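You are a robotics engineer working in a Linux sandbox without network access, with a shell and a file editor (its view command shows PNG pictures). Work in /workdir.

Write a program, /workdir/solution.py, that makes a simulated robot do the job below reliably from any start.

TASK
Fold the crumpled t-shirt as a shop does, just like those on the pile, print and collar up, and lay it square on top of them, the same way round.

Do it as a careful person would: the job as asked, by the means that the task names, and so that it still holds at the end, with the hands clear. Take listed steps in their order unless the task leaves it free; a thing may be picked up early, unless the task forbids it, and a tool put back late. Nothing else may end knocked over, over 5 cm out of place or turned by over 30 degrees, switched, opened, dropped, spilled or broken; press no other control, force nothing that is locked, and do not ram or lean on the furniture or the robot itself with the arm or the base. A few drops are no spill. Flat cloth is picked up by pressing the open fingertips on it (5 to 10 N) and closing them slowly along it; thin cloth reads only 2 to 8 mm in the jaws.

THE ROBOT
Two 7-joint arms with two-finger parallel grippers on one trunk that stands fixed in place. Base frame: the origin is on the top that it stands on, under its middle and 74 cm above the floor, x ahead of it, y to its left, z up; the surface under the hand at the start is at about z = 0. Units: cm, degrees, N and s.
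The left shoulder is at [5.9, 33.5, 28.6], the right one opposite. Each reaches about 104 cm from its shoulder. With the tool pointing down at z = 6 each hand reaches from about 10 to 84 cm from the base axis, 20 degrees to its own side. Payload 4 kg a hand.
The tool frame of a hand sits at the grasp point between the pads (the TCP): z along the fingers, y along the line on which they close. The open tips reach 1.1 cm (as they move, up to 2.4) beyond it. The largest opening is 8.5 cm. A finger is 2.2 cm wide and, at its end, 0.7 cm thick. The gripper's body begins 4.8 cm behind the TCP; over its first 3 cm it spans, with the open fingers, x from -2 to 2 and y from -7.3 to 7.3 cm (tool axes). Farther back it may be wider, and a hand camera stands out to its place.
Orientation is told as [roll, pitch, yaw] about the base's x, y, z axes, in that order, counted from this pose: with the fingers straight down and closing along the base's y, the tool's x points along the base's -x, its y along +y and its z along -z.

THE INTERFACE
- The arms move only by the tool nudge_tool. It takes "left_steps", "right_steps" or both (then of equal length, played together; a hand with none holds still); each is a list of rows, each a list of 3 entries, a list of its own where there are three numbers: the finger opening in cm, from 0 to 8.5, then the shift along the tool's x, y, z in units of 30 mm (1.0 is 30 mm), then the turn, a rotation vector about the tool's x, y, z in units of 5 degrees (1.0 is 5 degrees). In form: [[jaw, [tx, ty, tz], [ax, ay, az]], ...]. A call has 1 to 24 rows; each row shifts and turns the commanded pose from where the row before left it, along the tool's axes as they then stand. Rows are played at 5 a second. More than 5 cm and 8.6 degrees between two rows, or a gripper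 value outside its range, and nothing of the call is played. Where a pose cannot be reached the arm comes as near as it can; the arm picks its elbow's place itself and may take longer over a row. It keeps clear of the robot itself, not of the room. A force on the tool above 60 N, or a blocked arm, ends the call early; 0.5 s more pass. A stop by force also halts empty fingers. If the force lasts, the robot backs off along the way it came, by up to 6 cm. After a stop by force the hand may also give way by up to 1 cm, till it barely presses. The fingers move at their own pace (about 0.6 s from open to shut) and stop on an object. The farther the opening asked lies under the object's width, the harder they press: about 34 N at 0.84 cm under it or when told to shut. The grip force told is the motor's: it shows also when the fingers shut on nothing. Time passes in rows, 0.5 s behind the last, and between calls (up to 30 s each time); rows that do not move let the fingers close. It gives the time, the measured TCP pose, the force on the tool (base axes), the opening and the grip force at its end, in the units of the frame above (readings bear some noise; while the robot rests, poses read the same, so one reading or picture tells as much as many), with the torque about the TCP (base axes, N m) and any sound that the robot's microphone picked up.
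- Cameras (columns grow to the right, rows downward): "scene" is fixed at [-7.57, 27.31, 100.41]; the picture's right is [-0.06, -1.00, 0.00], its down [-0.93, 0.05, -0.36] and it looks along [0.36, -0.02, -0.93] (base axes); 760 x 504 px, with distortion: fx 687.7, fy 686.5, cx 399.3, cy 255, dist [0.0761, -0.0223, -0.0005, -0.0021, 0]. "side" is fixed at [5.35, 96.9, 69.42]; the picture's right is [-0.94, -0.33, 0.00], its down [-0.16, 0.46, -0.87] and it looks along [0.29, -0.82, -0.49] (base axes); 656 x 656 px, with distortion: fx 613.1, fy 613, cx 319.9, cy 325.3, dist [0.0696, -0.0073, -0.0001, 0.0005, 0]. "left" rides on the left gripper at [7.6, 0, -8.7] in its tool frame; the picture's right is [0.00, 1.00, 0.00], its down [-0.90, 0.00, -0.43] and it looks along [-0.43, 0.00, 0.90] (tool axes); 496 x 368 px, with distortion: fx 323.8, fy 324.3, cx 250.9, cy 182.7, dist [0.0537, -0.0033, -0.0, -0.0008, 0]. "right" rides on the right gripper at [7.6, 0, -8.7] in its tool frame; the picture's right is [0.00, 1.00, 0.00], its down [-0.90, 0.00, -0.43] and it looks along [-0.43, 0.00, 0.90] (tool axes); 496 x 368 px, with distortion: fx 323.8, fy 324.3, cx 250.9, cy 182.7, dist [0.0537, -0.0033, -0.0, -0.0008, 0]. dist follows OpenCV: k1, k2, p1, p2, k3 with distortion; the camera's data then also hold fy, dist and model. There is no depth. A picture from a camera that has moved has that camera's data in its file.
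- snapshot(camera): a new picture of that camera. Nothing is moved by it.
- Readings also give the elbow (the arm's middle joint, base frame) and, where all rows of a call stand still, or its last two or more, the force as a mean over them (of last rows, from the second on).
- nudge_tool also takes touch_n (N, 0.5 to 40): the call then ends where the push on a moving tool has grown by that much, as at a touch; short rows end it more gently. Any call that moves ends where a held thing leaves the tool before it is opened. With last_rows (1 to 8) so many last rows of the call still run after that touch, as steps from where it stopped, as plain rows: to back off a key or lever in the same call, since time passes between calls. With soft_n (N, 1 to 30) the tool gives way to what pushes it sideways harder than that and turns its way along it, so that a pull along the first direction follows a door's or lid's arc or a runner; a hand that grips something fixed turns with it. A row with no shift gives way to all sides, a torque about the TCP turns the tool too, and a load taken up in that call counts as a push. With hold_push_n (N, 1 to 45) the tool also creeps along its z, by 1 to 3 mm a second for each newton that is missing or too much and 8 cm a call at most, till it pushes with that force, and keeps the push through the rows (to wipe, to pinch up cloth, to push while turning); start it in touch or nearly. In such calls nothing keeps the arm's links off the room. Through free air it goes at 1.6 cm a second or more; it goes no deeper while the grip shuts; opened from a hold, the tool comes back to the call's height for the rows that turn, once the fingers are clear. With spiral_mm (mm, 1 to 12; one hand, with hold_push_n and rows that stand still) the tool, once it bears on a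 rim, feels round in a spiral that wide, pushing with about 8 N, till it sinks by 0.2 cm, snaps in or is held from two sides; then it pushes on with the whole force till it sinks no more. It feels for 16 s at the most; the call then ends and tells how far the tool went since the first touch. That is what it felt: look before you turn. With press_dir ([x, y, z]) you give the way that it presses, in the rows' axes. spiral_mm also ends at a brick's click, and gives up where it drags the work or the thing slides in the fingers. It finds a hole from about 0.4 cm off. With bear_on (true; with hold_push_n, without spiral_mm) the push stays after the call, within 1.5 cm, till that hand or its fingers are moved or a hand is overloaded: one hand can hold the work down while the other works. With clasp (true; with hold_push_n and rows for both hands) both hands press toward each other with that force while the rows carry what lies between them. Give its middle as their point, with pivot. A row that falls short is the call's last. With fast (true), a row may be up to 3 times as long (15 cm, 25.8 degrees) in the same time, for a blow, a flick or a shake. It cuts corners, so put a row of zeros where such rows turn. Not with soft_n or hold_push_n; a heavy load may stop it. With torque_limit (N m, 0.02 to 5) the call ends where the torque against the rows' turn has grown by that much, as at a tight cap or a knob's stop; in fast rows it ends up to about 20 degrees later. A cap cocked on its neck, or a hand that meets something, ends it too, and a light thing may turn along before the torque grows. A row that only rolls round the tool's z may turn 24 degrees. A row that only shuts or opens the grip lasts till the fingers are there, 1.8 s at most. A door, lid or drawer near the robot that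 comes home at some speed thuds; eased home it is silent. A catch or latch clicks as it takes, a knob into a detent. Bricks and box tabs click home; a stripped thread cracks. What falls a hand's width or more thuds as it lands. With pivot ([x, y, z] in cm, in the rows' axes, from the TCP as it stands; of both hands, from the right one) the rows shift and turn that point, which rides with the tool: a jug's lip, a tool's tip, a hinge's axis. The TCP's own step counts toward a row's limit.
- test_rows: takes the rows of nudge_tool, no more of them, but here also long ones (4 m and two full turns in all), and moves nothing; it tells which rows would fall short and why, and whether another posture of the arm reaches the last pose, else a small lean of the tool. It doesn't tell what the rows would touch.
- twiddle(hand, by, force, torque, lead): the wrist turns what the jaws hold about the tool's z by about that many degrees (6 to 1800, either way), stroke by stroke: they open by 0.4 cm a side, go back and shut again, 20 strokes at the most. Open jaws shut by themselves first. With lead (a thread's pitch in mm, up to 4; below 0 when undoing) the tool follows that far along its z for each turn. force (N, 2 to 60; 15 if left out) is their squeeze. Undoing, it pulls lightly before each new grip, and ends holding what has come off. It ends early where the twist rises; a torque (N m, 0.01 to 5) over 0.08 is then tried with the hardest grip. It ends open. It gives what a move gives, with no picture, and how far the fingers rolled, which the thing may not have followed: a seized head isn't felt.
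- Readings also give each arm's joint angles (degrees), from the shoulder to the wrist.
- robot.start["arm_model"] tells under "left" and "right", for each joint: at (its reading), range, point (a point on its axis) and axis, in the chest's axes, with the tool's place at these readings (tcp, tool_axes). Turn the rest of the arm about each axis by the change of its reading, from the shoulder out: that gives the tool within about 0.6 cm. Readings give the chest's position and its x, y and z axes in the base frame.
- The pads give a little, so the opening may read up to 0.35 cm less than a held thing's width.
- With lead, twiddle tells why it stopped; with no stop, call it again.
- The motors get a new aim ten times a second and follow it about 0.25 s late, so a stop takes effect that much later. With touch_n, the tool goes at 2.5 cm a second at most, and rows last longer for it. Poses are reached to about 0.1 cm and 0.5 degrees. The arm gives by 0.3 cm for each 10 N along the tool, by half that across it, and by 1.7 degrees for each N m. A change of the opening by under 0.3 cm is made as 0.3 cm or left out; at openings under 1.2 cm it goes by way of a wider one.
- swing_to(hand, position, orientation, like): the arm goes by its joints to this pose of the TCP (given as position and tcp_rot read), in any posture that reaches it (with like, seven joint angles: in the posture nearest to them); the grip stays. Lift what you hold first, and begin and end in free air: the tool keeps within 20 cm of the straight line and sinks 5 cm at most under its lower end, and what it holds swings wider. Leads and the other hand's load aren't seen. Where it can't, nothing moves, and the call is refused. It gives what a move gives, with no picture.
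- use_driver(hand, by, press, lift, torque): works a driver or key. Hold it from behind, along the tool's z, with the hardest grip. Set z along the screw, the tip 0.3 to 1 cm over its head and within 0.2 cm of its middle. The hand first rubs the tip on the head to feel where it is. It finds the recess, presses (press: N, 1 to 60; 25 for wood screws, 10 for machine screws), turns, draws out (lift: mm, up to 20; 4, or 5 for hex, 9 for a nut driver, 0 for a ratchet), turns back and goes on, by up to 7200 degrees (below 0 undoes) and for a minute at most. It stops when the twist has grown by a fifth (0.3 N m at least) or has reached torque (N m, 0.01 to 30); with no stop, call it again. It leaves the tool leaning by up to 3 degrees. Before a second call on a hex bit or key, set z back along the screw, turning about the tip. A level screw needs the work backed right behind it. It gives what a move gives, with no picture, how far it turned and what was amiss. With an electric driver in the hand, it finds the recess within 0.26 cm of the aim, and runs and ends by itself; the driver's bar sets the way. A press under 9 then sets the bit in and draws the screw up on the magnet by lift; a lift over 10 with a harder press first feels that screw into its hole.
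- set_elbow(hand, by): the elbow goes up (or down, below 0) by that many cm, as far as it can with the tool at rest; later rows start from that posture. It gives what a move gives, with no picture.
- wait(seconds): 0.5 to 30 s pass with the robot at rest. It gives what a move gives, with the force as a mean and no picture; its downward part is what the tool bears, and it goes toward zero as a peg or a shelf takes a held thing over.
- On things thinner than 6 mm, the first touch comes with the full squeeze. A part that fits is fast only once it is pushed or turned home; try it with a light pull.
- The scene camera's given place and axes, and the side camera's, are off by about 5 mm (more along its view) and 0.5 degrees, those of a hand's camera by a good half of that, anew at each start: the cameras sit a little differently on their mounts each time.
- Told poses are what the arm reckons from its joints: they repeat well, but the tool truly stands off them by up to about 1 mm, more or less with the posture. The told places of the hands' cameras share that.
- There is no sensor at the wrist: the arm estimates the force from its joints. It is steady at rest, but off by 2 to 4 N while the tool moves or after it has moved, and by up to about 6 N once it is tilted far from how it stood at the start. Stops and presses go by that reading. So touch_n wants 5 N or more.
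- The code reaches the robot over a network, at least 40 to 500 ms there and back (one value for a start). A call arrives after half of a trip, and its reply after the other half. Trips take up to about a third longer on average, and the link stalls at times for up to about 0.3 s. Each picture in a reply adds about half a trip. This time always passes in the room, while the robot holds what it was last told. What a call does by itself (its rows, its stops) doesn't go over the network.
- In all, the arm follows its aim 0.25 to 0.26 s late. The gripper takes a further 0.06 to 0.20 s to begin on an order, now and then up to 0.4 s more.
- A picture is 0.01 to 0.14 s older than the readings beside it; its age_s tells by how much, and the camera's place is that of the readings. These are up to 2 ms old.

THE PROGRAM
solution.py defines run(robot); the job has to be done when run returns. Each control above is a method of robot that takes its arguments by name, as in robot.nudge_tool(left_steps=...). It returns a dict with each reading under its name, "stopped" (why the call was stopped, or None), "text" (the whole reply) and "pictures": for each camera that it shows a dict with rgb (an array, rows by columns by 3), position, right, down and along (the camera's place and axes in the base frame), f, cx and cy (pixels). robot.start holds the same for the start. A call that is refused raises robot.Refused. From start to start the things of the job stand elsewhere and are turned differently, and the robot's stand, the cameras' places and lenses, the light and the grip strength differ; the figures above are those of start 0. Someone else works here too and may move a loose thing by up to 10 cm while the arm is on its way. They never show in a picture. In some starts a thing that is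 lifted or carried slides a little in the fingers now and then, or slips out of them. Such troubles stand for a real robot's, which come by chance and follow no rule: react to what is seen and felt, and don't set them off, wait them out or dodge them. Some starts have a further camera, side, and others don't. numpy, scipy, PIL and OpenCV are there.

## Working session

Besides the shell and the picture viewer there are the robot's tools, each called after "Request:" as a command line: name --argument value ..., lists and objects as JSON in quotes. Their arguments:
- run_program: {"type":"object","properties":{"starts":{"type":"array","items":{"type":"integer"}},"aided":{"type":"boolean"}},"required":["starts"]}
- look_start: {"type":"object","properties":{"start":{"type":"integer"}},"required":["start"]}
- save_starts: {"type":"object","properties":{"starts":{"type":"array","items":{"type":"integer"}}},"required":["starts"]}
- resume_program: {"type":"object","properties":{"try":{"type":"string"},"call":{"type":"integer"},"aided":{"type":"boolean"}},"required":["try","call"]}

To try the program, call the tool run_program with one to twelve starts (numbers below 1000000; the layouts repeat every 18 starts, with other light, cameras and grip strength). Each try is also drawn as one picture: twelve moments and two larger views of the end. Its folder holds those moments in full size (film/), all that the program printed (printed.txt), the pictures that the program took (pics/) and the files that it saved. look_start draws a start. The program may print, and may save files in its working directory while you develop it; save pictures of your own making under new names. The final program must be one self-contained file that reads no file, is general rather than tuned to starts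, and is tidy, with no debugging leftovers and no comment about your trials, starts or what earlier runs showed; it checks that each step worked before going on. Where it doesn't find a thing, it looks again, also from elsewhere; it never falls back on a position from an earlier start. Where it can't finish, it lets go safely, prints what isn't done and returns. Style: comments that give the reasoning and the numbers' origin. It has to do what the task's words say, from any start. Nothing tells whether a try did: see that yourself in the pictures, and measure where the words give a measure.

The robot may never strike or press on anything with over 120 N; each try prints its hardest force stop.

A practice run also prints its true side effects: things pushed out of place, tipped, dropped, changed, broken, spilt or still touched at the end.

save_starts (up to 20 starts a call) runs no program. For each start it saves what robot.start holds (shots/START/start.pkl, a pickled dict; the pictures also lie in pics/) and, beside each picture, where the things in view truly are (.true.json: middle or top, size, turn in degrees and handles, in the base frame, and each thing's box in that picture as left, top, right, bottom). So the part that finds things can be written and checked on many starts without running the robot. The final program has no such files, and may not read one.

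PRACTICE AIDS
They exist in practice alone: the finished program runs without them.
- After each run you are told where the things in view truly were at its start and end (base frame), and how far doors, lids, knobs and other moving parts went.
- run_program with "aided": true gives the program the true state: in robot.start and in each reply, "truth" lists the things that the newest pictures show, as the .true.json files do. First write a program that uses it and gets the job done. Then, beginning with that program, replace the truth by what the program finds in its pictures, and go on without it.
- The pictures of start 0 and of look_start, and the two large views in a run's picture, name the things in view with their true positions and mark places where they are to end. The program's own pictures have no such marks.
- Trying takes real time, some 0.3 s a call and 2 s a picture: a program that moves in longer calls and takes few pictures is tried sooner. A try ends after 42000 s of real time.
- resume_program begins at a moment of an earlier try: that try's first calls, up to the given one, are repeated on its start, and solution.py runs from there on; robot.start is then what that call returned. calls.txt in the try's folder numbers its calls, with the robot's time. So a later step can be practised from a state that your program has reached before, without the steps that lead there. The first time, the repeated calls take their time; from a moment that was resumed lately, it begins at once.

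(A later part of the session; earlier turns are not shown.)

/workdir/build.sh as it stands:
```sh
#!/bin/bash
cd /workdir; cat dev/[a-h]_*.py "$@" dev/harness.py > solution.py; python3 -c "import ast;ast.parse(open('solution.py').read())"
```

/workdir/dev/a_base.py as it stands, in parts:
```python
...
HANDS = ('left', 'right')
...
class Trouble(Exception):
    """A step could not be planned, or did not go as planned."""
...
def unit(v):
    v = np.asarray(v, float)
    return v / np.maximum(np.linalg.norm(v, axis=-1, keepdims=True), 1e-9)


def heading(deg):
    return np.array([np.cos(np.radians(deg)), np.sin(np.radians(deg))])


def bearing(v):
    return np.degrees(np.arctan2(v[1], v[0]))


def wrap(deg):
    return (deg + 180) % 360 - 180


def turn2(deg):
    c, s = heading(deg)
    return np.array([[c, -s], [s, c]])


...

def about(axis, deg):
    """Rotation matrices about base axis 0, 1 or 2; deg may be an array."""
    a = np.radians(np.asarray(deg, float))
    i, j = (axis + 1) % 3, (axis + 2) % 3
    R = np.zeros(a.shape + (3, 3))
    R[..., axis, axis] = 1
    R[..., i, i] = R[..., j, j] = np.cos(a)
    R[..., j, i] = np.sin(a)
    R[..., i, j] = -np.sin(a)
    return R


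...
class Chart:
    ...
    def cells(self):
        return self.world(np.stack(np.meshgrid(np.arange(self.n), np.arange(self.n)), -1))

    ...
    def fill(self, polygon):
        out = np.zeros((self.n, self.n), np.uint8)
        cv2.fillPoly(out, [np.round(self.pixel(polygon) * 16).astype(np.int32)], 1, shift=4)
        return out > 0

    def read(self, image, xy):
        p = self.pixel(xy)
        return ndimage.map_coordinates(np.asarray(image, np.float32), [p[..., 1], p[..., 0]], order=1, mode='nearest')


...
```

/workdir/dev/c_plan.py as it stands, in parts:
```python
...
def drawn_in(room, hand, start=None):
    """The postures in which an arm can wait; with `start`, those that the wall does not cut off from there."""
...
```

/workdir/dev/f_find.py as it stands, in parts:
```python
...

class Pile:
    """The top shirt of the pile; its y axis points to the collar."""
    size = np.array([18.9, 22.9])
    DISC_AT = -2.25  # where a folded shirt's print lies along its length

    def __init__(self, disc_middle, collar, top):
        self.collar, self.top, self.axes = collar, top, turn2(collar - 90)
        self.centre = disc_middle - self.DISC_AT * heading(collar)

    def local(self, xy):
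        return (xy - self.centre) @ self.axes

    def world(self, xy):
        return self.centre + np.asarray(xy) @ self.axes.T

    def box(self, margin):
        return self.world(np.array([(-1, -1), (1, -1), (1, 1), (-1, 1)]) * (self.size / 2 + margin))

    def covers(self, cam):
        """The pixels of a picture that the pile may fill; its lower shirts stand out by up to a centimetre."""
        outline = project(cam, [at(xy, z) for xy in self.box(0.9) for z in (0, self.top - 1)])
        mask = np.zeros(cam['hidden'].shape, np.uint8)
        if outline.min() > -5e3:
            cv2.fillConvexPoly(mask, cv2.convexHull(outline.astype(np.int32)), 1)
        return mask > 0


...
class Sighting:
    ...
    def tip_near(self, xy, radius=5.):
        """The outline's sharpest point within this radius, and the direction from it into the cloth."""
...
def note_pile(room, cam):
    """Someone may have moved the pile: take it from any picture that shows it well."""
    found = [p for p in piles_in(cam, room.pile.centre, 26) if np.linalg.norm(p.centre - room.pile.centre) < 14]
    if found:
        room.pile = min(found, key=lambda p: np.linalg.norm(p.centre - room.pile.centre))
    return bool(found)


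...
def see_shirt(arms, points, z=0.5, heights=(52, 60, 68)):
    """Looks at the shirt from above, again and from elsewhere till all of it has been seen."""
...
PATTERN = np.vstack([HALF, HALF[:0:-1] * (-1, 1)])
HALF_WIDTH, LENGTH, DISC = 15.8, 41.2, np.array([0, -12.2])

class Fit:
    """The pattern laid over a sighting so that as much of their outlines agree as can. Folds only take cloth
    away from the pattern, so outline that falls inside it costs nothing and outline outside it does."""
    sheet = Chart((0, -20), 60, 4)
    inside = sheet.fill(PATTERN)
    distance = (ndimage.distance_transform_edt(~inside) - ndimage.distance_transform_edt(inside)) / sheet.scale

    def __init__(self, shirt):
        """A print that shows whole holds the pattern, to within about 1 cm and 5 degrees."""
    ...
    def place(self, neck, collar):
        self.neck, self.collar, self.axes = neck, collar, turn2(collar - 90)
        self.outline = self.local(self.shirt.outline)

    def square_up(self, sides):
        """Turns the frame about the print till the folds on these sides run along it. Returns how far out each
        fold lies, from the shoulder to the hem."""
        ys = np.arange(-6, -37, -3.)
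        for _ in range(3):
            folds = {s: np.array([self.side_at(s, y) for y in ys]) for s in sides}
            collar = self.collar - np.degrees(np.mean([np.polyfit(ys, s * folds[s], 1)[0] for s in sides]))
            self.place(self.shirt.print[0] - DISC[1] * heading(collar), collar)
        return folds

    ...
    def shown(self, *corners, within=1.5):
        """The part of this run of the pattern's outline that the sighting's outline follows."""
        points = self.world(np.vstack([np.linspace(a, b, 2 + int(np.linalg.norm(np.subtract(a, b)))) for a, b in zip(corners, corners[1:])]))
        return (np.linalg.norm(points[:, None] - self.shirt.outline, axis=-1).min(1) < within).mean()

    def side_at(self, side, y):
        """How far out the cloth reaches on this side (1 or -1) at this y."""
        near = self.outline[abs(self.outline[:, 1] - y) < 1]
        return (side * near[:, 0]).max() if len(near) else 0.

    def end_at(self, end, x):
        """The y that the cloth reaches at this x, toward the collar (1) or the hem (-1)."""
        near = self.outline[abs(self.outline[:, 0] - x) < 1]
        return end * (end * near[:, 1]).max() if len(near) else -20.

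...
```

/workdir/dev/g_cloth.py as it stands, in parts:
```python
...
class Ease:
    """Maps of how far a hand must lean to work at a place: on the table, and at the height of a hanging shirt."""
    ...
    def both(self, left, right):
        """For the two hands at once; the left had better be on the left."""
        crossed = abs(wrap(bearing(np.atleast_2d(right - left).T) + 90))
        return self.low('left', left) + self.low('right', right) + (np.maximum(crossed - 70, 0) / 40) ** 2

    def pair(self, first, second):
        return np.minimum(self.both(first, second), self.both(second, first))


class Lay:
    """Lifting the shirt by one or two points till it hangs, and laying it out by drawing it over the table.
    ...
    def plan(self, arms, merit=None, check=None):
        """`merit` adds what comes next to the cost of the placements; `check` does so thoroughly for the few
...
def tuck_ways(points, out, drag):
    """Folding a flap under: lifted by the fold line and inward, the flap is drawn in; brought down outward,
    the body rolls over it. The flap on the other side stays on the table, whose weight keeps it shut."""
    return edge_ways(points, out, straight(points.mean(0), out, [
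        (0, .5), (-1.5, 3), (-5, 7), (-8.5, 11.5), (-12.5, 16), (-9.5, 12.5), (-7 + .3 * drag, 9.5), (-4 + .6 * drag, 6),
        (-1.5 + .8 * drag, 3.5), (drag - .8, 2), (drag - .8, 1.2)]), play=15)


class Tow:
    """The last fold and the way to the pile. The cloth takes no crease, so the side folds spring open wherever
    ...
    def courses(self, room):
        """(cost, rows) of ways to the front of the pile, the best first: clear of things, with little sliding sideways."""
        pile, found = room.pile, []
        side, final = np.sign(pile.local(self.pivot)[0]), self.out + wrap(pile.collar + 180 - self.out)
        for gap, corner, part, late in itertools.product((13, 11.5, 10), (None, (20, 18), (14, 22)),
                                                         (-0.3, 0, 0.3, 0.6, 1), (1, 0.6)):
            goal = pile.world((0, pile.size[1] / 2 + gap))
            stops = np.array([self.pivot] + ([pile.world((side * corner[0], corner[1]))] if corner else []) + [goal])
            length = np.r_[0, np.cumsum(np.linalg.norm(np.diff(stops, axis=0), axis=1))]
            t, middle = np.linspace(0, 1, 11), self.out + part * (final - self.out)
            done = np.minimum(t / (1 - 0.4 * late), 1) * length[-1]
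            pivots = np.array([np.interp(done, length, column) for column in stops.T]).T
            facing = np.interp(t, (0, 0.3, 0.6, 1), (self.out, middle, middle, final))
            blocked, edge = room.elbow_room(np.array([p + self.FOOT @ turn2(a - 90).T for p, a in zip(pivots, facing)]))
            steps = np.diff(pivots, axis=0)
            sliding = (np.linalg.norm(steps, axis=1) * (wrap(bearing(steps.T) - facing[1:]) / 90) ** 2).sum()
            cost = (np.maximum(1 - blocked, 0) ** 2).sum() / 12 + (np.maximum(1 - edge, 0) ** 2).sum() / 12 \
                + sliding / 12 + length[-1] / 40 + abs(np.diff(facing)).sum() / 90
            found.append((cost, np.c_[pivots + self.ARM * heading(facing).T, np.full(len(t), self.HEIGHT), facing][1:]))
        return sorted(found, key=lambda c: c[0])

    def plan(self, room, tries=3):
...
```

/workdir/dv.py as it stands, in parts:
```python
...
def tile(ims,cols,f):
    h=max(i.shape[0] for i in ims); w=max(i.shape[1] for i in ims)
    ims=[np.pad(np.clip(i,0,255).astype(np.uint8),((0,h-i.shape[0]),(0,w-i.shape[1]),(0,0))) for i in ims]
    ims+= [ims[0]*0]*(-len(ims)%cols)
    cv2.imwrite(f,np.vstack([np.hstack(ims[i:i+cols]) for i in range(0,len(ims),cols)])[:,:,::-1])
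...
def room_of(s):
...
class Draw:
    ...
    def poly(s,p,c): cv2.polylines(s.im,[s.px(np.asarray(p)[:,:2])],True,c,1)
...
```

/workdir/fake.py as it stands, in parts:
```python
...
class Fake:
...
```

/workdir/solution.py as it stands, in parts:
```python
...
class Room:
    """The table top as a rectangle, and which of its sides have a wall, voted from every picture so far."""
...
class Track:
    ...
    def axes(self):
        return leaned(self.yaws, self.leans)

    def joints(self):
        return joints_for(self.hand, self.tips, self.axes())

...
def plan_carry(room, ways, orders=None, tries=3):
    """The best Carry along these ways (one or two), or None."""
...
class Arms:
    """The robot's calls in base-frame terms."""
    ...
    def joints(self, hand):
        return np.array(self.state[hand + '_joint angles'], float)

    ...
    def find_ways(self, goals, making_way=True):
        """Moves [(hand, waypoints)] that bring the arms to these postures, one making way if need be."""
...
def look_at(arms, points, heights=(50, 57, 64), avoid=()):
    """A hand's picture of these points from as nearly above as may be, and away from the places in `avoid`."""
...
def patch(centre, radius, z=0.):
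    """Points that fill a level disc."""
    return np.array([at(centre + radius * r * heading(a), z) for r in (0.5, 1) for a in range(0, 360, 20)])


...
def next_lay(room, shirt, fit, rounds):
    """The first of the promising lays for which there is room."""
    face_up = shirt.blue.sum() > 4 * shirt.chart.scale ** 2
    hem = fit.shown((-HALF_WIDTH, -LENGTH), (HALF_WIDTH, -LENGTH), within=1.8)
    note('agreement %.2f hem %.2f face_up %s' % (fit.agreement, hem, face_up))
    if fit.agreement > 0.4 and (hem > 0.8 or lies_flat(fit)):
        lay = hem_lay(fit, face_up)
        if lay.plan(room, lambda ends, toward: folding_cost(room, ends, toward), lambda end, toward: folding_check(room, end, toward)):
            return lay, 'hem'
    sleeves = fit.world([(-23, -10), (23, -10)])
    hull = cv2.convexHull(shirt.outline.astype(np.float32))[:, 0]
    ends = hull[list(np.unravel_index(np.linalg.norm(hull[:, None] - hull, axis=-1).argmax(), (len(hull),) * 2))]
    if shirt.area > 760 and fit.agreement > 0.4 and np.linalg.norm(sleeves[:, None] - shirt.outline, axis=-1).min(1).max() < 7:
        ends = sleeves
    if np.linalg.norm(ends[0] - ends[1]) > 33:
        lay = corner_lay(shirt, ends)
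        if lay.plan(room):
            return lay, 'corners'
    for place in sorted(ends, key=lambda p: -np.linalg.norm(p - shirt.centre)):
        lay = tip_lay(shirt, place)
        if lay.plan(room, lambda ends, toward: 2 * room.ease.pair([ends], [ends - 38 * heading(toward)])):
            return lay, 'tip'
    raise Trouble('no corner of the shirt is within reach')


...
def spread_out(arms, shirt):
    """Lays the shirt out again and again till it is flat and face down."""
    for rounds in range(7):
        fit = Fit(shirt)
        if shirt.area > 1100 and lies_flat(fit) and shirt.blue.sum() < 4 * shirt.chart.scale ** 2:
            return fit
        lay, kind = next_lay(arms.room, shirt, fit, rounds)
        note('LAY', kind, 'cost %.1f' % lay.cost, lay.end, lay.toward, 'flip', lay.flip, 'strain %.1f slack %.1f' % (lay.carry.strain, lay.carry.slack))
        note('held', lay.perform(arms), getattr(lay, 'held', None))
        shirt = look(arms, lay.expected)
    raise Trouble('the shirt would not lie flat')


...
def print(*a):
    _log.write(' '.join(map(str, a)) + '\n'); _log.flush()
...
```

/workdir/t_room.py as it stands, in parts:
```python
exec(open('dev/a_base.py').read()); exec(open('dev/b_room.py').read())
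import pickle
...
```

View /workdir/view/a.png

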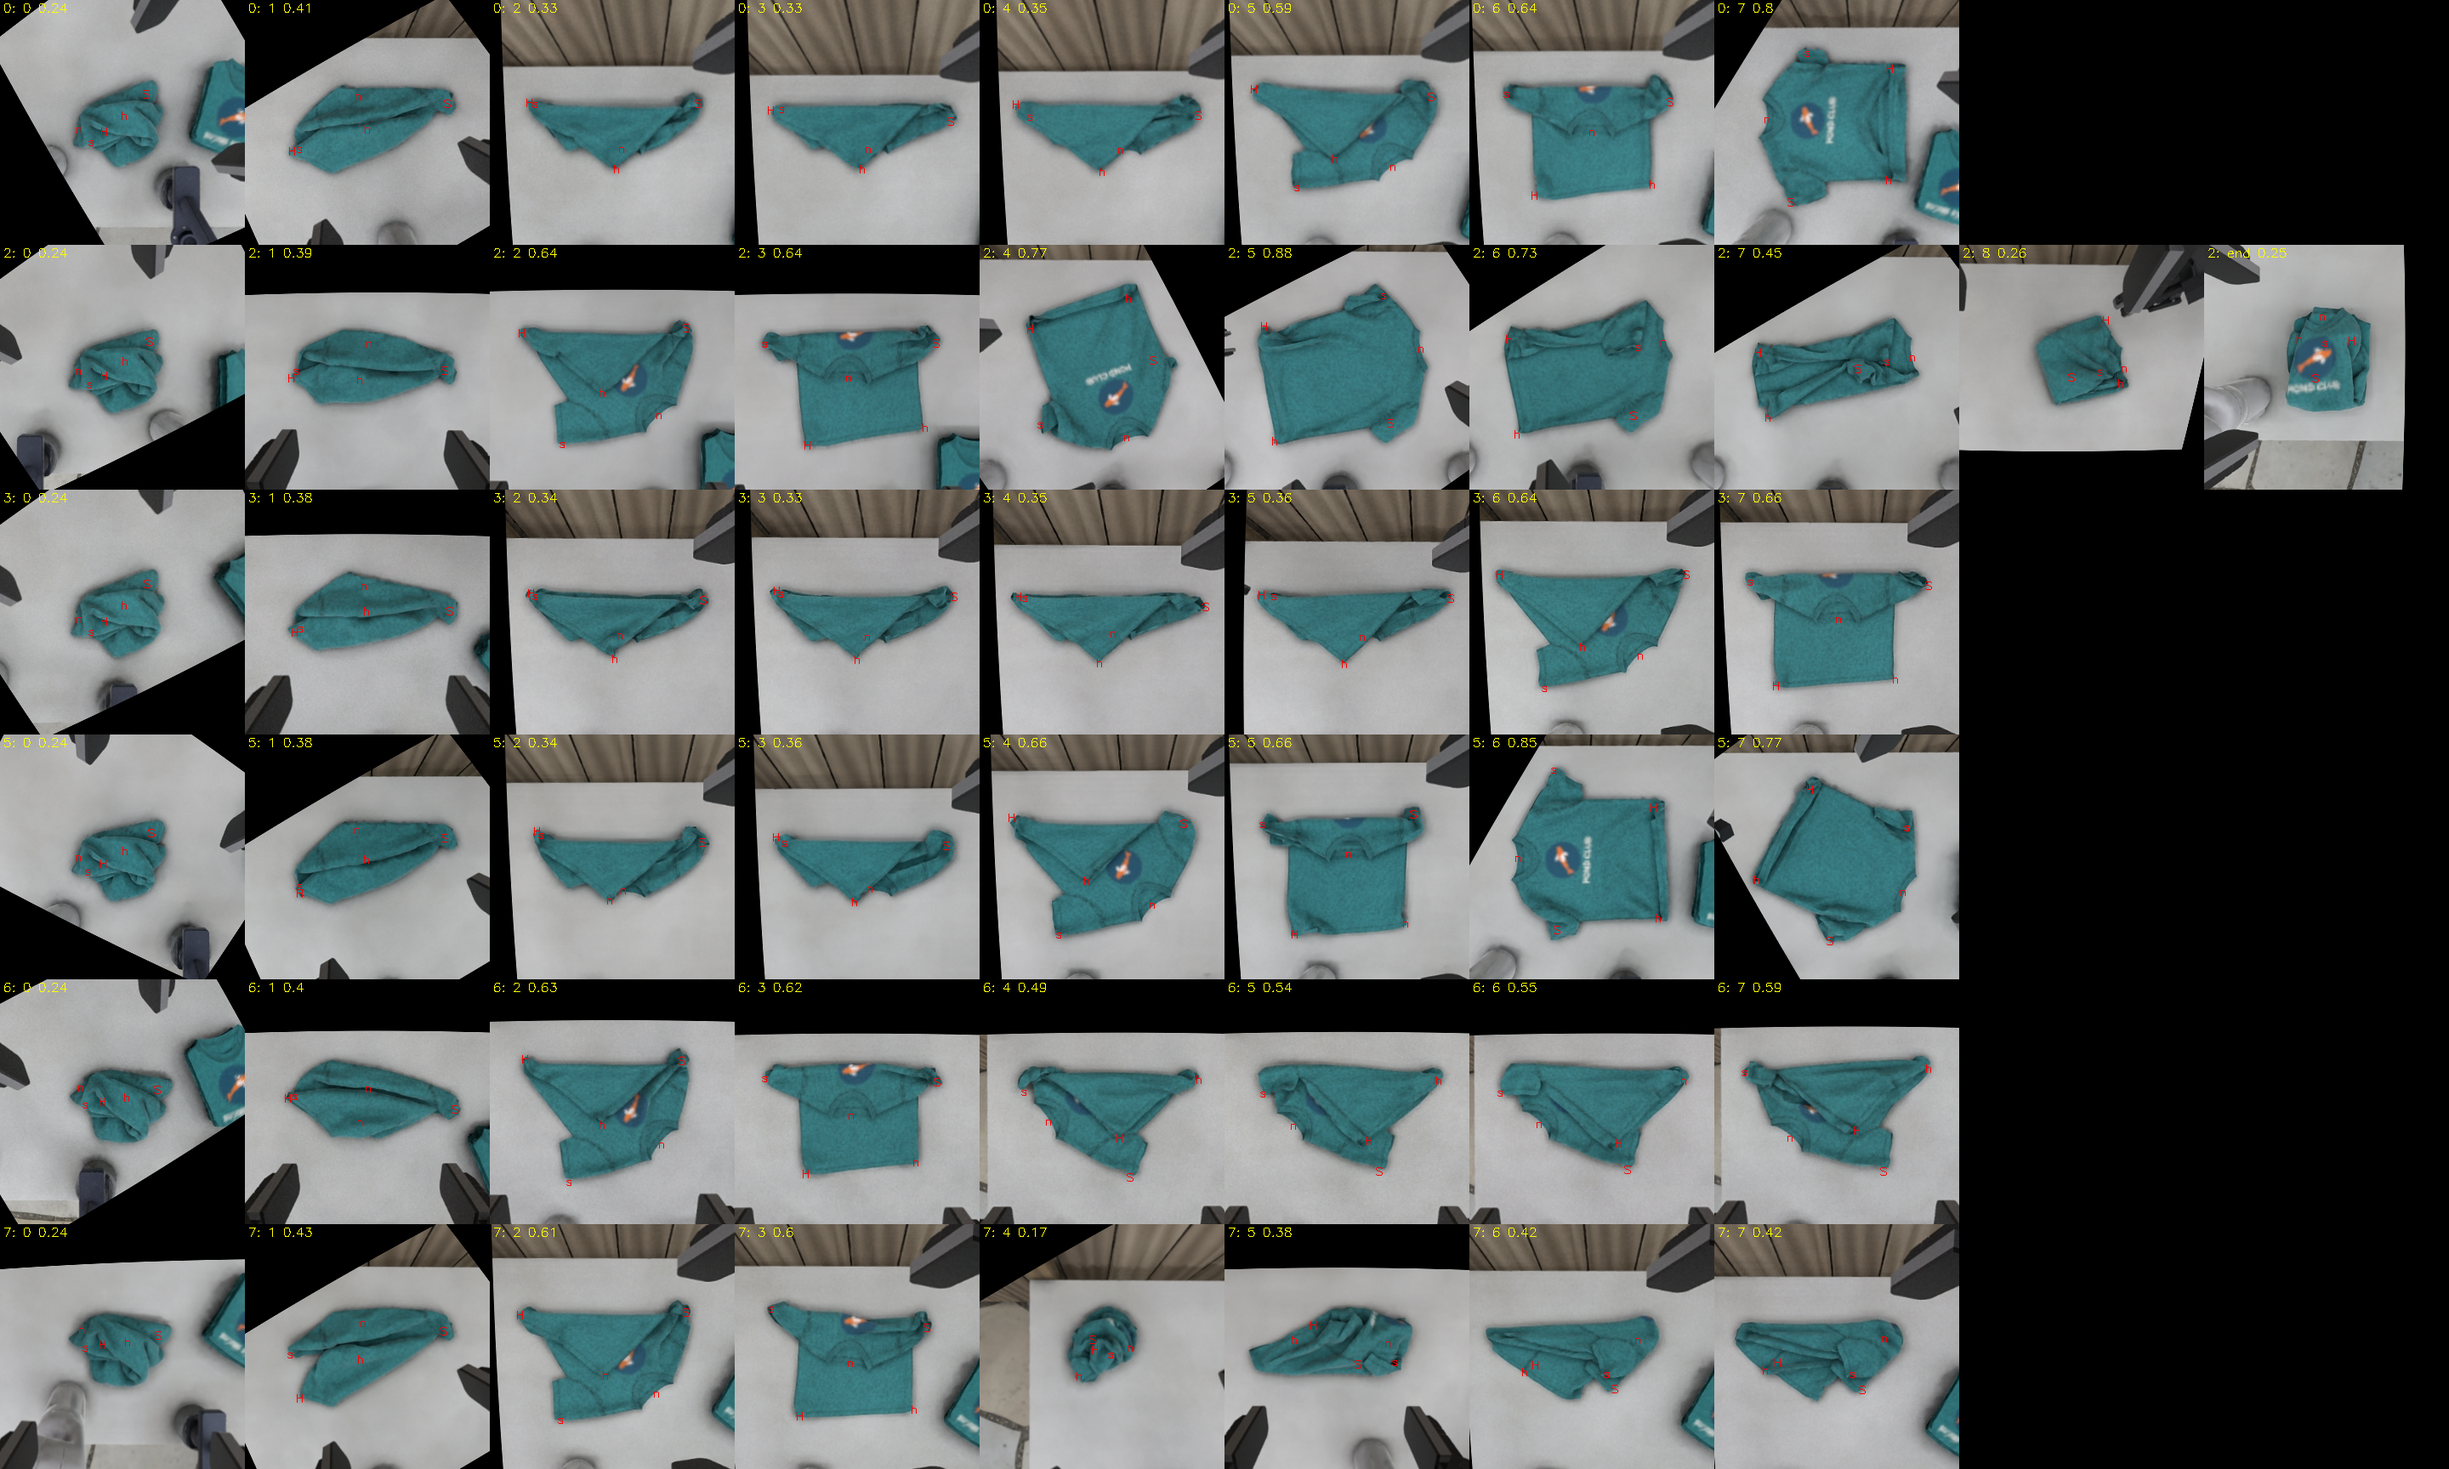

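```bash
cd /workdir && python3 - <<'E'
import re
def sub(p,a,b,n=1):
    s=open(p).read(); assert a in s,(p,a); open(p,'w').write(s.replace(a,b) if n==0 else s.replace(a,b,n))
sub('dev/a_base.py','''def about(axis, deg):''','''class Frame:
    """Axes on the table whose y points to a shirt's collar."""

    def __init__(self, origin, collar):
        self.origin, self.collar, self.axes = origin, collar, turn2(collar - 90)

    def world(self, xy):
        return self.origin + np.asarray(xy, float) @ self.axes.T

    def local(self, xy):
        return (xy - self.origin) @ self.axes


def about(axis, deg):''')
f='dev/f_find.py'
sub(f,'''class Pile:
    """The top shirt of the pile; its y axis points to the collar."""''','''class Pile(Frame):
    """The top shirt of the pile, from its middle."""''')
sub(f,'''        self.collar, self.top, self.axes = collar, top, turn2(collar - 90)
        self.centre = disc_middle - self.DISC_AT * heading(collar)

    def local(self, xy):
        return (xy - self.centre) @ self.axes

    def world(self, xy):
        return self.centre + np.asarray(xy) @ self.axes.T
''','''        self.centre, self.top = disc_middle - self.DISC_AT * heading(collar), top
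        super().__init__(self.centre, collar)
''')
sub(f,'class Fit:','class Fit(Frame):')
sub(f,"        self.neck, self.collar, self.axes = neck, collar, turn2(collar - 90)\n","        super().__init__(neck, collar)\n")
sub(f,'''    def world(self, xy):
        return self.neck + np.asarray(xy, float) @ self.axes.T

    def local(self, xy):
        return (xy - self.neck) @ self.axes

''','')
g='dev/g_cloth.py'
sub(g,'''        for gap, corner, part, late in itertools.product((13, 11.5, 10), (None, (20, 18), (14, 22)),
                                                         (-0.3, 0, 0.3, 0.6, 1), (1, 0.6)):''','''        for gap, corner, middle, late in itertools.product((13, 11.5, 10), (None, (20, 18), (14, 22)),
                                                           final + side * np.arange(0, -101, -25), (1, 0.6)):''')
sub(g,"            t, middle = np.linspace(0, 1, 11), self.out + part * (final - self.out)\n","")
sub(g,"        pile, found = room.pile, []\n","        pile, found, t = room.pile, [], np.linspace(0, 1, 11)\n")
E
cat > dev/h_job.py <<'E'


# ---------------------------------------------------------------- choosing the next step

SIDES = (-1, 1)
FOLD_AT = 8.5  # where the side folds are pinched; they bulge out to the pile's half width of 9.45
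HALF_AT = -21.5  # where the cross fold is pinched: the pile's length below the collar, less the fold's bulge
V = dict(side='shoulder', fold=8.5)  #DBG


def note(*what):  #DBG
    pass  #DBG


def tip_lay(shirt, place):
    """By the one tip near this place; whatever then trails is a corner of the shirt."""
    tip, into = shirt.tip_near(place)
    return Lay([tip + 2.8 * into], [bearing(into)], bearing(-into), 0,
               np.array([(-3, 2), (3, 2), (11, -22), (9, -43), (-9, -43), (-11, -22)]), flips=(False,), play=45, spare=6)


def corner_lay(shirt, places, span, depth):
    """By the two tips near these places, whichever corners they are."""
    tips, intos = zip(*(shirt.tip_near(p) for p in places))
    points = [tip + 2.8 * into for tip, into in zip(tips, intos)]
    out = bearing(points[1] - points[0]) + 90
    out += 180 * ((shirt.centre - np.mean(points, 0)) @ heading(out) > 0)
    shape = np.array([(-span / 2, 1), (span / 2, 1), (17, -8), (15, -depth), (-15, -depth), (-17, -8)])
    return Lay(points, [bearing(into) for into in intos], out, span, shape, splay=60, spare=max(depth - 34, 4))


class SideLay(Lay):
    """A lay by two points along one side, upper one first. `grips` tells them on the pattern, so that it is
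    known how the shirt will lie."""

    def __init__(self, fit, grips, closings, span, flip, points=None, **options):
        points = fit.world(grips) if points is None else np.array(points)
        side = np.sign(grips[0][0])
        out = bearing(points[0] - points[1]) - 90 * side
        self.side, held = -side if flip else side, np.multiply(grips, (-1 if flip else 1, 1))
        self.middle, self.normal = held.mean(0), bearing(held[0] - held[1]) - 90 * self.side
        super().__init__(points, [out if c is None else c for c in closings], out, span,
                         (PATTERN - self.middle) @ turn2(self.normal - 90), flips=(flip,), spare=8, **options)

    def frame(self, end, toward):
        collar = toward + 90 - self.normal
        return Frame(end - turn2(collar - 90) @ self.middle, collar)


def opening_lay(fit, side, flip):
    """By the hem's corner and the shoulder or sleeve on one side, which lets all the rest fall open."""
    shirt = fit.shirt
    corner, inward = shirt.tip_near(fit.world((side * HALF_WIDTH, -LENGTH)), 6)
    hem = corner + 2.8 * inward
    shoulder = fit.shown((side * 8, -0.3), (side * 13.5, -2.8), (side * 18, -5.8)) > 0.8
    if shoulder and V['side'] != 'tip' and not (flip and V['side'] == 'shoulder'):
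        grip = (side * 13, -4.8) if V['side'] == 'shoulder' else (side * 18, -8)
        upper, closing = fit.world(grip), None
    else:
        tip, into = shirt.tip_near(fit.world((side * 24, -10)), 5)
        grip, upper, closing = (side * 21.5, -11), tip + 2.8 * into, bearing(into)
    return SideLay(fit, [grip, (side * 14, -39)], [closing, bearing(inward)], 38, flip, [upper, hem], lean=0 if flip else 20)


def fold_line(fit, x):
    """Where the line x is pinched: just inside the shoulder seam and the hem."""
    return np.array([(x, fit.end_at(1, x) - 2.8), (x, fit.end_at(-1, x) + 2.8)])


def folding_lay(fit, x):
    """By the line x: its flap hangs behind the body and ends up under it, and the other side falls open."""
    grips = fold_line(fit, x)
    return SideLay(fit, grips, [None, None], np.linalg.norm(grips[0] - grips[1]) + 0.4, False, known=True, lean=22, play=15)


def plan_tuck(room, frame, grips):
    return plan_carry(room, tuck_ways(frame.world(grips), frame.collar - 90 * np.sign(grips[0][0]), 1.5))


def tow_from(frame, middle=0.):
    return Tow(frame.world([(middle - 6.8, HALF_AT), (middle + 6.8, HALF_AT)]), frame.collar + 180)


def towing_cost(room, frame):
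    """Roughly how awkward the way to the pile is for a shirt that lies so; the hands keep their sides all along."""
    pile = room.pile
    order = min(SIDES, key=lambda s: room.ease.both(pile.world((-7 * s, 0)), pile.world((7 * s, 0))))
    way = pile.world((0, 24)) - frame.world((0, 0))
    length = np.linalg.norm(way, axis=-1)
    return (room.ease.both(frame.world((-7 * order, HALF_AT)), frame.world((7 * order, HALF_AT))) + length / 40
            + length / 25 * (wrap(bearing(way.T) - frame.collar - 180) / 120) ** 2)


def plan_opening(arms, lay):
    """Placed so that the first fold is in reach, and has the shirt half turned toward the pile already."""
    room = arms.room

    def merit(ends, toward):
        frame = lay.frame(ends, toward)
        return 0.3 * np.minimum(towing_cost(room, frame), 12) + sum(
            0.5 * room.ease.pair(frame.world((s * FOLD_AT, -3.6)), frame.world((s * FOLD_AT, -38.4))) for s in SIDES)

    return lay.plan(arms, merit)


def plan_folding(arms, lay):
    """Placed so that the second fold and the way to the pile are both possible."""
    room, second = arms.room, [(-lay.side * FOLD_AT, y) for y in (-3.6, -38.4)]

    def merit(ends, toward):
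        frame = lay.frame(ends, toward)
        return room.ease.pair(*map(frame.world, second)) + towing_cost(room, frame)

    def check(end, toward):
        frame = lay.frame(end, toward)
        tuck, tow = plan_tuck(room, frame, second), tow_from(frame)
        return tuck.strain / 3 + tow.cost / 2 + 2 * max(0.8 - tuck.slack, 0) if tuck and tow.plan(room, tries=2) else np.inf

    return lay.plan(arms, merit, check)


class Job:
    """Looks at the shirt, takes the step that its state calls for, and looks again."""
    ROUNDS = 22  # a run without mishap takes 6 to 8

    def __init__(self, arms):
        self.arms, self.room = arms, arms.room
        self.last, self.blind, self.relaid = None, 0, 0

    def look(self, points):
        return see_shirt(self.arms, points, 0.8)

    def run(self):
        arms, room = self.arms, self.room
        expected = patch(survey(arms), 20)
        room.waiting = {h: drawn_in(room, h, arms.joints(h)) for h in HANDS}
        room.ease = Ease(room)
        for _ in range(self.ROUNDS):
            shirt = self.look(expected)
            fit = Fit(shirt)
            expected = self.fold(fit) if shirt.print else None
            if expected is True:
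                return
            if expected is None:
                expected = self.spread(fit)
        raise Trouble('the shirt would not lie flat')

    def perform(self, lay, kind):
        note('LAY', kind, 'cost %.1f' % lay.cost, lay.end, round(lay.toward), 'flip', lay.flip, lay.carry.hands, 'strain %.1f slack %.1f' % (lay.carry.strain, lay.carry.slack))  #DBG
        held = lay.perform(self.arms)
        note('held', held)  #DBG
        self.last = (kind, lay, [self.ends(lay)][0]) if held else None
        return lay.expected

    @staticmethod
    def ends(lay):
        return [t.tips[-1, :2] for t in lay.carry.tracks]

    def spread(self, fit):
        """One step toward a shirt that lies open and face up."""
        arms, shirt = self.arms, fit.shirt
        edges = {s: fit.shown((s * HALF_WIDTH, -20), (s * HALF_WIDTH, 3 - LENGTH), within=1.8) for s in SIDES}
        neck = fit.shown((-9, -0.7), (-5.2, 1), (0, 0), (5.2, 1), (9, -0.7), within=1.8)
        blue = shirt.blue.sum() / shirt.chart.scale ** 2
        note('agreement %.2f neck %.2f' % (fit.agreement, neck), {s: round(e, 2) for s, e in edges.items()})  #DBG
        if shirt.area > 700 and fit.agreement > 0.3:
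            # With the neck folded over, a little blue is on that flap, and the body lies face down.
            flip = not (shirt.print or blue > (4 if neck > 0.6 else 40))
            lays = [opening_lay(fit, s, flip) for s in SIDES if edges[s] > 0.7]
            lays = [lay for lay in lays if plan_opening(arms, lay)]
            if lays and self.relaid < 5:
                self.relaid += 1
                return self.perform(min(lays, key=lambda lay: lay.cost), 'side')
        kind, _, ends = self.last or (None, None, None)
        hull = cv2.convexHull(shirt.outline.astype(np.float32))[:, 0]
        if kind == 'tip':
            lay = corner_lay(shirt, [ends[0], hull[np.linalg.norm(hull - ends[0], axis=1).argmax()]], 48, 31)
            if lay.plan(arms):
                return self.perform(lay, 'pair')
        elif kind and self.blind < 2:
            # What hung lowest between two corners is a third one.
            below = abs((hull - ends[0]) @ turn2(90) @ unit(ends[1] - ends[0]))
            lay = corner_lay(shirt, [hull[below.argmax()], ends[0]], 42, 43)
            if lay.plan(arms):
                self.blind += 1
                return self.perform(lay, 'apex')
        self.blind = self.relaid = 0
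        for place in sorted(hull, key=lambda p: -np.linalg.norm(p - shirt.centre))[::3]:
            lay = tip_lay(shirt, place)
            if lay.plan(arms, lambda ends, toward: 2 * self.room.ease.pair(ends, ends - 38 * heading(toward))):
                return self.perform(lay, 'tip')
        raise Trouble('no corner of the shirt is within reach')

    def fold(self, fit):
        """One folding step for a shirt whose print shows; None if it does not lie well enough for any."""
        arms, room = self.arms, self.room
        narrow = [s for s in SIDES if all(5 < fit.side_at(s, y) < 12.8 for y in range(-6, -37, -3))]
        folds = fit.square_up(narrow) if narrow else {}
        skew = abs(wrap(fit.collar - fit.shirt.print[1]))

        def whole(x):
            return -2.6 < fit.end_at(1, x) < 2.5 and abs(fit.end_at(-1, x) + LENGTH) < 2.2

        folded = [s for s in narrow if skew < 10 and 7 < folds[s].min() and folds[s].max() < 11.3 and whole(6 * s)]
        flat = [s for s in SIDES if min(fit.side_at(s, y) for y in range(-5, -37, -3)) > 13 and whole(FOLD_AT * s)]
        note('FOLD?', 'folded', folded, 'flat', flat, 'skew %.1f' % skew, [np.round([fit.side_at(s, y) for y in range(-5, -39, -3)], 1).tolist() for s in SIDES], np.round([[fit.end_at(e, x) for x in (-8.5, -6, 0, 6, 8.5)] for e in (1, -1)], 1).tolist())  #DBG
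        if len(folded) == 2:
            return self.stack(fit, (folds[1].mean() - folds[-1].mean()) / 2)
        if folded and flat:
            grips = fold_line(fit, flat[0] * np.clip(2 * V['fold'] + 0.5 - folds[folded[0]].mean(), 7.6, 9.4))
            carry = plan_tuck(room, fit, grips)
            if carry and arms.find_ways(carry.approach) is not None:
                note('TUCK', grips.round(1).tolist(), carry.hands, 'strain %.1f slack %.1f' % (carry.strain, carry.slack))  #DBG
                carry_out(arms, carry, fit.collar - 90 * flat[0], 3.5)
                self.last = None
                return patch(fit.world((0, -20)), 24)
        lays = [folding_lay(fit, s * V['fold']) for s in flat] or [folding_lay(fit, s * (folds[s].mean() - 2)) for s in folded]
        lays = [lay for lay in lays if plan_folding(arms, lay)]
        return self.perform(min(lays, key=lambda lay: lay.cost), 'fold') if lays else None

    def stack(self, fit, middle):
        arms, room = self.arms, self.room
        note_pile(room, look_at(arms, patch(room.pile.centre, 16, room.pile.top), heights=(38, 44)))
        tow = tow_from(fit, middle)
        if not tow.plan(room, tries=8):
            raise Trouble('no way to the pile')
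        note('TOW cost %.1f' % tow.cost, tow.carry.hands, 'strain %.1f slack %.1f' % (tow.carry.strain, tow.carry.slack), [t.leans[[0, -1]].round().tolist() for t in tow.carry.tracks])  #DBG
        if not carry_out(arms, tow.carry, room.pile.collar + 180, 4.5):
            return patch(arms.tip(tow.carry.hands[0])[:2], 24)
        look_at(arms, patch(room.pile.centre, 16, room.pile.top + 2), heights=(38, 44))
        return True


def run(robot):
    Job(Arms(robot, Room())).run()
E
cat > dev/x4.py <<'E'


IDS = {4524:0,4508:1,5403:2,3779:3,3679:4,4477:5,5431:6,4182:7,4554:8,4551:9,4596:10,4594:11,4712:12,4515:13,4127:14,4560:15,4577:16,3880:17}
def note(*a): print(*a)
_n = [0]
_look = Job.look
def _logged(self, points):
    shirt = _look(self, points)
    t = [t for t in self.arms.robot.truth or [] if 'neck' in t]
    print('SEE', _n[0], 'area %.0f blue %.0f' % (shirt.area, shirt.blue.sum() / 16), t and [t[0][k] for k in ('lies_open', 'own_corners', 'neck', 'top_z')]); _n[0] += 1
    return shirt
Job.look = _logged
Job.ROUNDS = 10
_job = run
def run(robot):
    k = IDS.get(int(round(robot.start['left_position'][0] * 100)), 0)
    V.update(side=('shoulder', 'tip', 'mid')[k % 3])
    print('VARIANT', k, V)
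    _job(robot)
    print('SEE end', robot.truth)
E
cat > dry.py <<'E'
"""dry run of solution.py on a kinematic stand-in with an ideal shirt: dry.py starts..."""
import sys,os,pickle,time,numpy as np,cv2
sys.path.insert(0,'/workdir')
from fake import Fake
import dv
def dry(i,face_up=True,mirror=1):
    G={}; exec(open('/workdir/solution.py').read(),G)
    src,t=dv.room_of(i); P=G['PATTERN']; T2=G['turn2']; H=G['heading']; Fr=G['Frame']
    S=dict(poly=np.array(t['centre'][:2])+np.array([H(a)*(11+2*np.cos(np.radians(4*a))) for a in range(0,360,10)]),up=False,frame=None,whole=False,draw=[])
    def survey(arms):
        arms.room.__dict__.update({k:v for k,v in src.__dict__.items() if k not in('chart','pile','waiting','ease')})
        arms.room.pile=G['Pile'](src.pile.centre-2.25*H(src.pile.collar),src.pile.collar,6.2); return np.array(t['centre'][:2])
    G['survey']=survey; G['Room'].add=lambda s,c:None; G['Room'].fit=lambda s:None; G['note_pile']=lambda r,c:True
    def init(s,room,cams,near,z=.5):
        s.chart=ch=G['Chart'](near,62,4); s.mask=ch.fill(S['poly']); s.known=s.mask|True; s.rgb=np.zeros((ch.n,ch.n,3),np.float32)
        s.blue=G['shrink'](s.mask,30)&S['up']; s.area=s.mask.sum()/16; s.points=ch.cells()[s.mask]; s.cut_off=[]; s.centre=s.points.mean(0)
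        s.outline=ch.world(max(cv2.findContours(s.mask.astype(np.uint8),cv2.RETR_EXTERNAL,cv2.CHAIN_APPROX_NONE)[0],key=len)[:,0])
        s.print=(S['frame'].world(G['DISC']),S['frame'].collar,4.7) if S['up'] and S['whole'] else None
    G['Sighting'].__init__=init
    def show(title,carry):
        d=dv.Draw(src,title); d.poly(S['poly'],(0,160,0)); d.carry(carry); S['draw'].append(d); return d
    perform=G['Lay'].perform
    def lay(s,arms,*a,**k):
        d=show(f'{i} {type(s).__name__} {s.cost:.1f}',s.carry)
        r=perform(s,arms,*a,**k); A=T2(s.toward-90)
        if not s.two: S['poly']=s.end+np.array([(0,2),(8,-10),(9,-25),(0,-43),(-8,-25),(-6,-10)])@A.T
        elif s.splay:
            a,b=np.array([24.2,-10]),np.array([-15.8,-41.2]); part=np.array([a,(13.5,-2.8),(5.2,1),(0,0),(-5.2,1),(-13.5,-2.8),(-24.2,-10),(-19,-18),(-15.8,-16.6),b])
            ends=[t.tips[-1,:2] for t in s.carry.tracks]; u=G['unit'](ends[0]-ends[1]); e=G['unit'](a-b); n=np.array([-e[1],e[0]])
            S['poly']=s.end+((part-(a+b)/2)@e)[:,None]*u-((part-(a+b)/2)@n)[:,None]*H(s.toward); S['up']=face_up
        else:
            S['frame']=s.frame(s.end,s.toward); S['local']=L=P.copy(); S['up']^=bool(s.flip); S['whole']=True
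            if s.known: L[:,0]=s.side*np.minimum(s.side*L[:,0],9)
            S['poly']=S['frame'].world(L)
        d.poly(S['poly'],(0,0,0)); return r
    G['Lay'].perform=lay
    co=G['carry_out']
    def carry_out(arms,carry,*a,**k):
        show(f'{i} carry {carry.strain:.1f}',carry)
        r=co(arms,carry,*a,**k); L=S['local']; L[:,0]=np.clip(L[:,0],-9,9); S['poly']=S['frame'].world(L); return r
    G['carry_out']=carry_out
    r=Fake(i,G); r.st['stopped']=None; t0=time.time(); G['run'](r)
    print('==',i,'%.0f s'%(time.time()-t0)); os.system("grep -v '^   [ #]\\|^SEE\\|^FOLD\\|^held\\|^span\\|^agree\\|^VARI\\|^  File\\|^Traceb' log.txt | cut -c1-170")
    ims=[cv2.resize(d.im,(300,300),interpolation=cv2.INTER_AREA) for d in S['draw']]; pickle.dump(ims,open('draw.pkl','wb'))
    return G,S
if __name__=='__main__':
    os.chdir('/workdir')
    if sys.argv[1]=='view':
        rows=[pickle.load(open(f'/tmp/fk{i}/draw.pkl','rb'))[:7] for i in sys.argv[2:]]; n=max(map(len,rows))
        dv.tile([im for r in rows for im in r+[r[0]*0]*(n-len(r))],n,'view/a.png'); sys.exit()
    for i in map(int,sys.argv[1:]):
        os.chdir('/workdir'); os.makedirs(f'/tmp/fk{i}',exist_ok=True); dv.room_of(i); os.chdir(f'/tmp/fk{i}'); dry(i); sys.stdout.flush()
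E
./build.sh dev/x4.py && export OMP_NUM_THREADS=1 OPENBLAS_NUM_THREADS=1 && (timeout 550 python3 dry.py 17 0 > /tmp/d1.txt 2>&1 & timeout 550 python3 dry.py 3 10 > /tmp/d2.txt 2>&1; wait; cat /tmp/d1.txt /tmp/d2.txt)
```

```text
LAY tip cost 0.6 [51. 21.] 14 flip False ['right'] strain 0.2 slack 1.4
LAY pair cost 0.4 [51. 33.] -1 flip True ['left', 'right'] strain 0.2 slack 2.6
LAY side cost 6.3 [15. 27.] 179 flip False ['left', 'right'] strain 3.9 slack 0.8
LAY fold cost 4.4 [45. 18.] 344 flip False ['left', 'right'] strain 0.7 slack 2.5
TUCK [[-8.4, -3.0], [-8.4, -38.5]] ['left', 'right'] strain 1.4 slack 1.4
TOW cost 3.5 ['right', 'left'] strain 3.5 slack 0.2 [[[0.0, -0.0], [-18.0, 9.0]], [[8.0, -2.0], [0.0, 0.0]]]
== 17 30 s
LAY tip cost 0.9 [48. 30.] 30 flip False ['right'] strain 0.6 slack 1.7
LAY pair cost 0.3 [48. 33.] 0 flip True ['left', 'right'] strain 0.3 slack 1.0
LAY side cost 6.4 [15. 36.] 180 flip False ['left', 'right'] strain 3.3 slack 1.2
LAY fold cost 11.5 [18. 30.] 135 flip False ['left', 'right'] strain 1.6 slack 1.0
TUCK [[8.5, -2.7], [8.5, -38.3]] ['left', 'right'] strain 0.3 slack 2.0
TOW cost 10.2 ['left', 'right'] strain 18.1 slack 0.0 [[[17.0, -17.0], [27.0, 36.0]], [[34.0, -34.0], [9.0, 18.0]]]
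== 0 36 s
LAY tip cost 0.0 [45. 21.] 90 flip False ['right'] strain 0.1 slack 0.9
LAY pair cost 0.0 [51. 27.] 0 flip True ['left', 'right'] strain 0.0 slack 2.5
LAY side cost 3.9 [24. 27.] 120 flip False ['left', 'right'] strain 2.6 slack 0.9
LAY fold cost 4.6 [51. -3.] 345 flip False ['left', 'right'] strain 1.3 slack 1.1
TUCK [[-8.4, -3.0], [-8.4, -38.5]] ['left', 'right'] strain 1.5 slack 1.1
TOW cost 3.9 ['left', 'right'] strain 6.7 slack 0.7 [[[-23.0, 6.0], [18.0, 18.0]], [[-0.0, 0.0], [0.0, -9.0]]]
== 3 42 s
LAY tip cost 0.6 [36.  6.] 120 flip False ['right'] strain 0.2 slack 1.3
LAY pair cost 2.1 [ 66. -15.] 46 flip True ['left', 'right'] strain 1.5 slack 1.1
LAY apex cost 7.8 [15.  3.] 136 flip True ['right', 'left'] strain 3.3 slack 0.5
LAY side cost 16.5 [ 6. -3.] 150 flip False ['right', 'left'] strain 4.0 slack 0.2
LAY fold cost 9.0 [39.  0.] 60 flip False ['right', 'left'] strain 3.7 slack 0.1
TUCK [[8.3, -2.9], [8.3, -38.6]] ['right', 'left'] strain 0.8 slack 2.6
TOW cost 4.7 ['left', 'right'] strain 8.5 slack 0.1 [[[8.0, 14.0], [0.0, 27.0]], [[0.0, 0.0], [0.0, -9.0]]]
== 10 24 s
```

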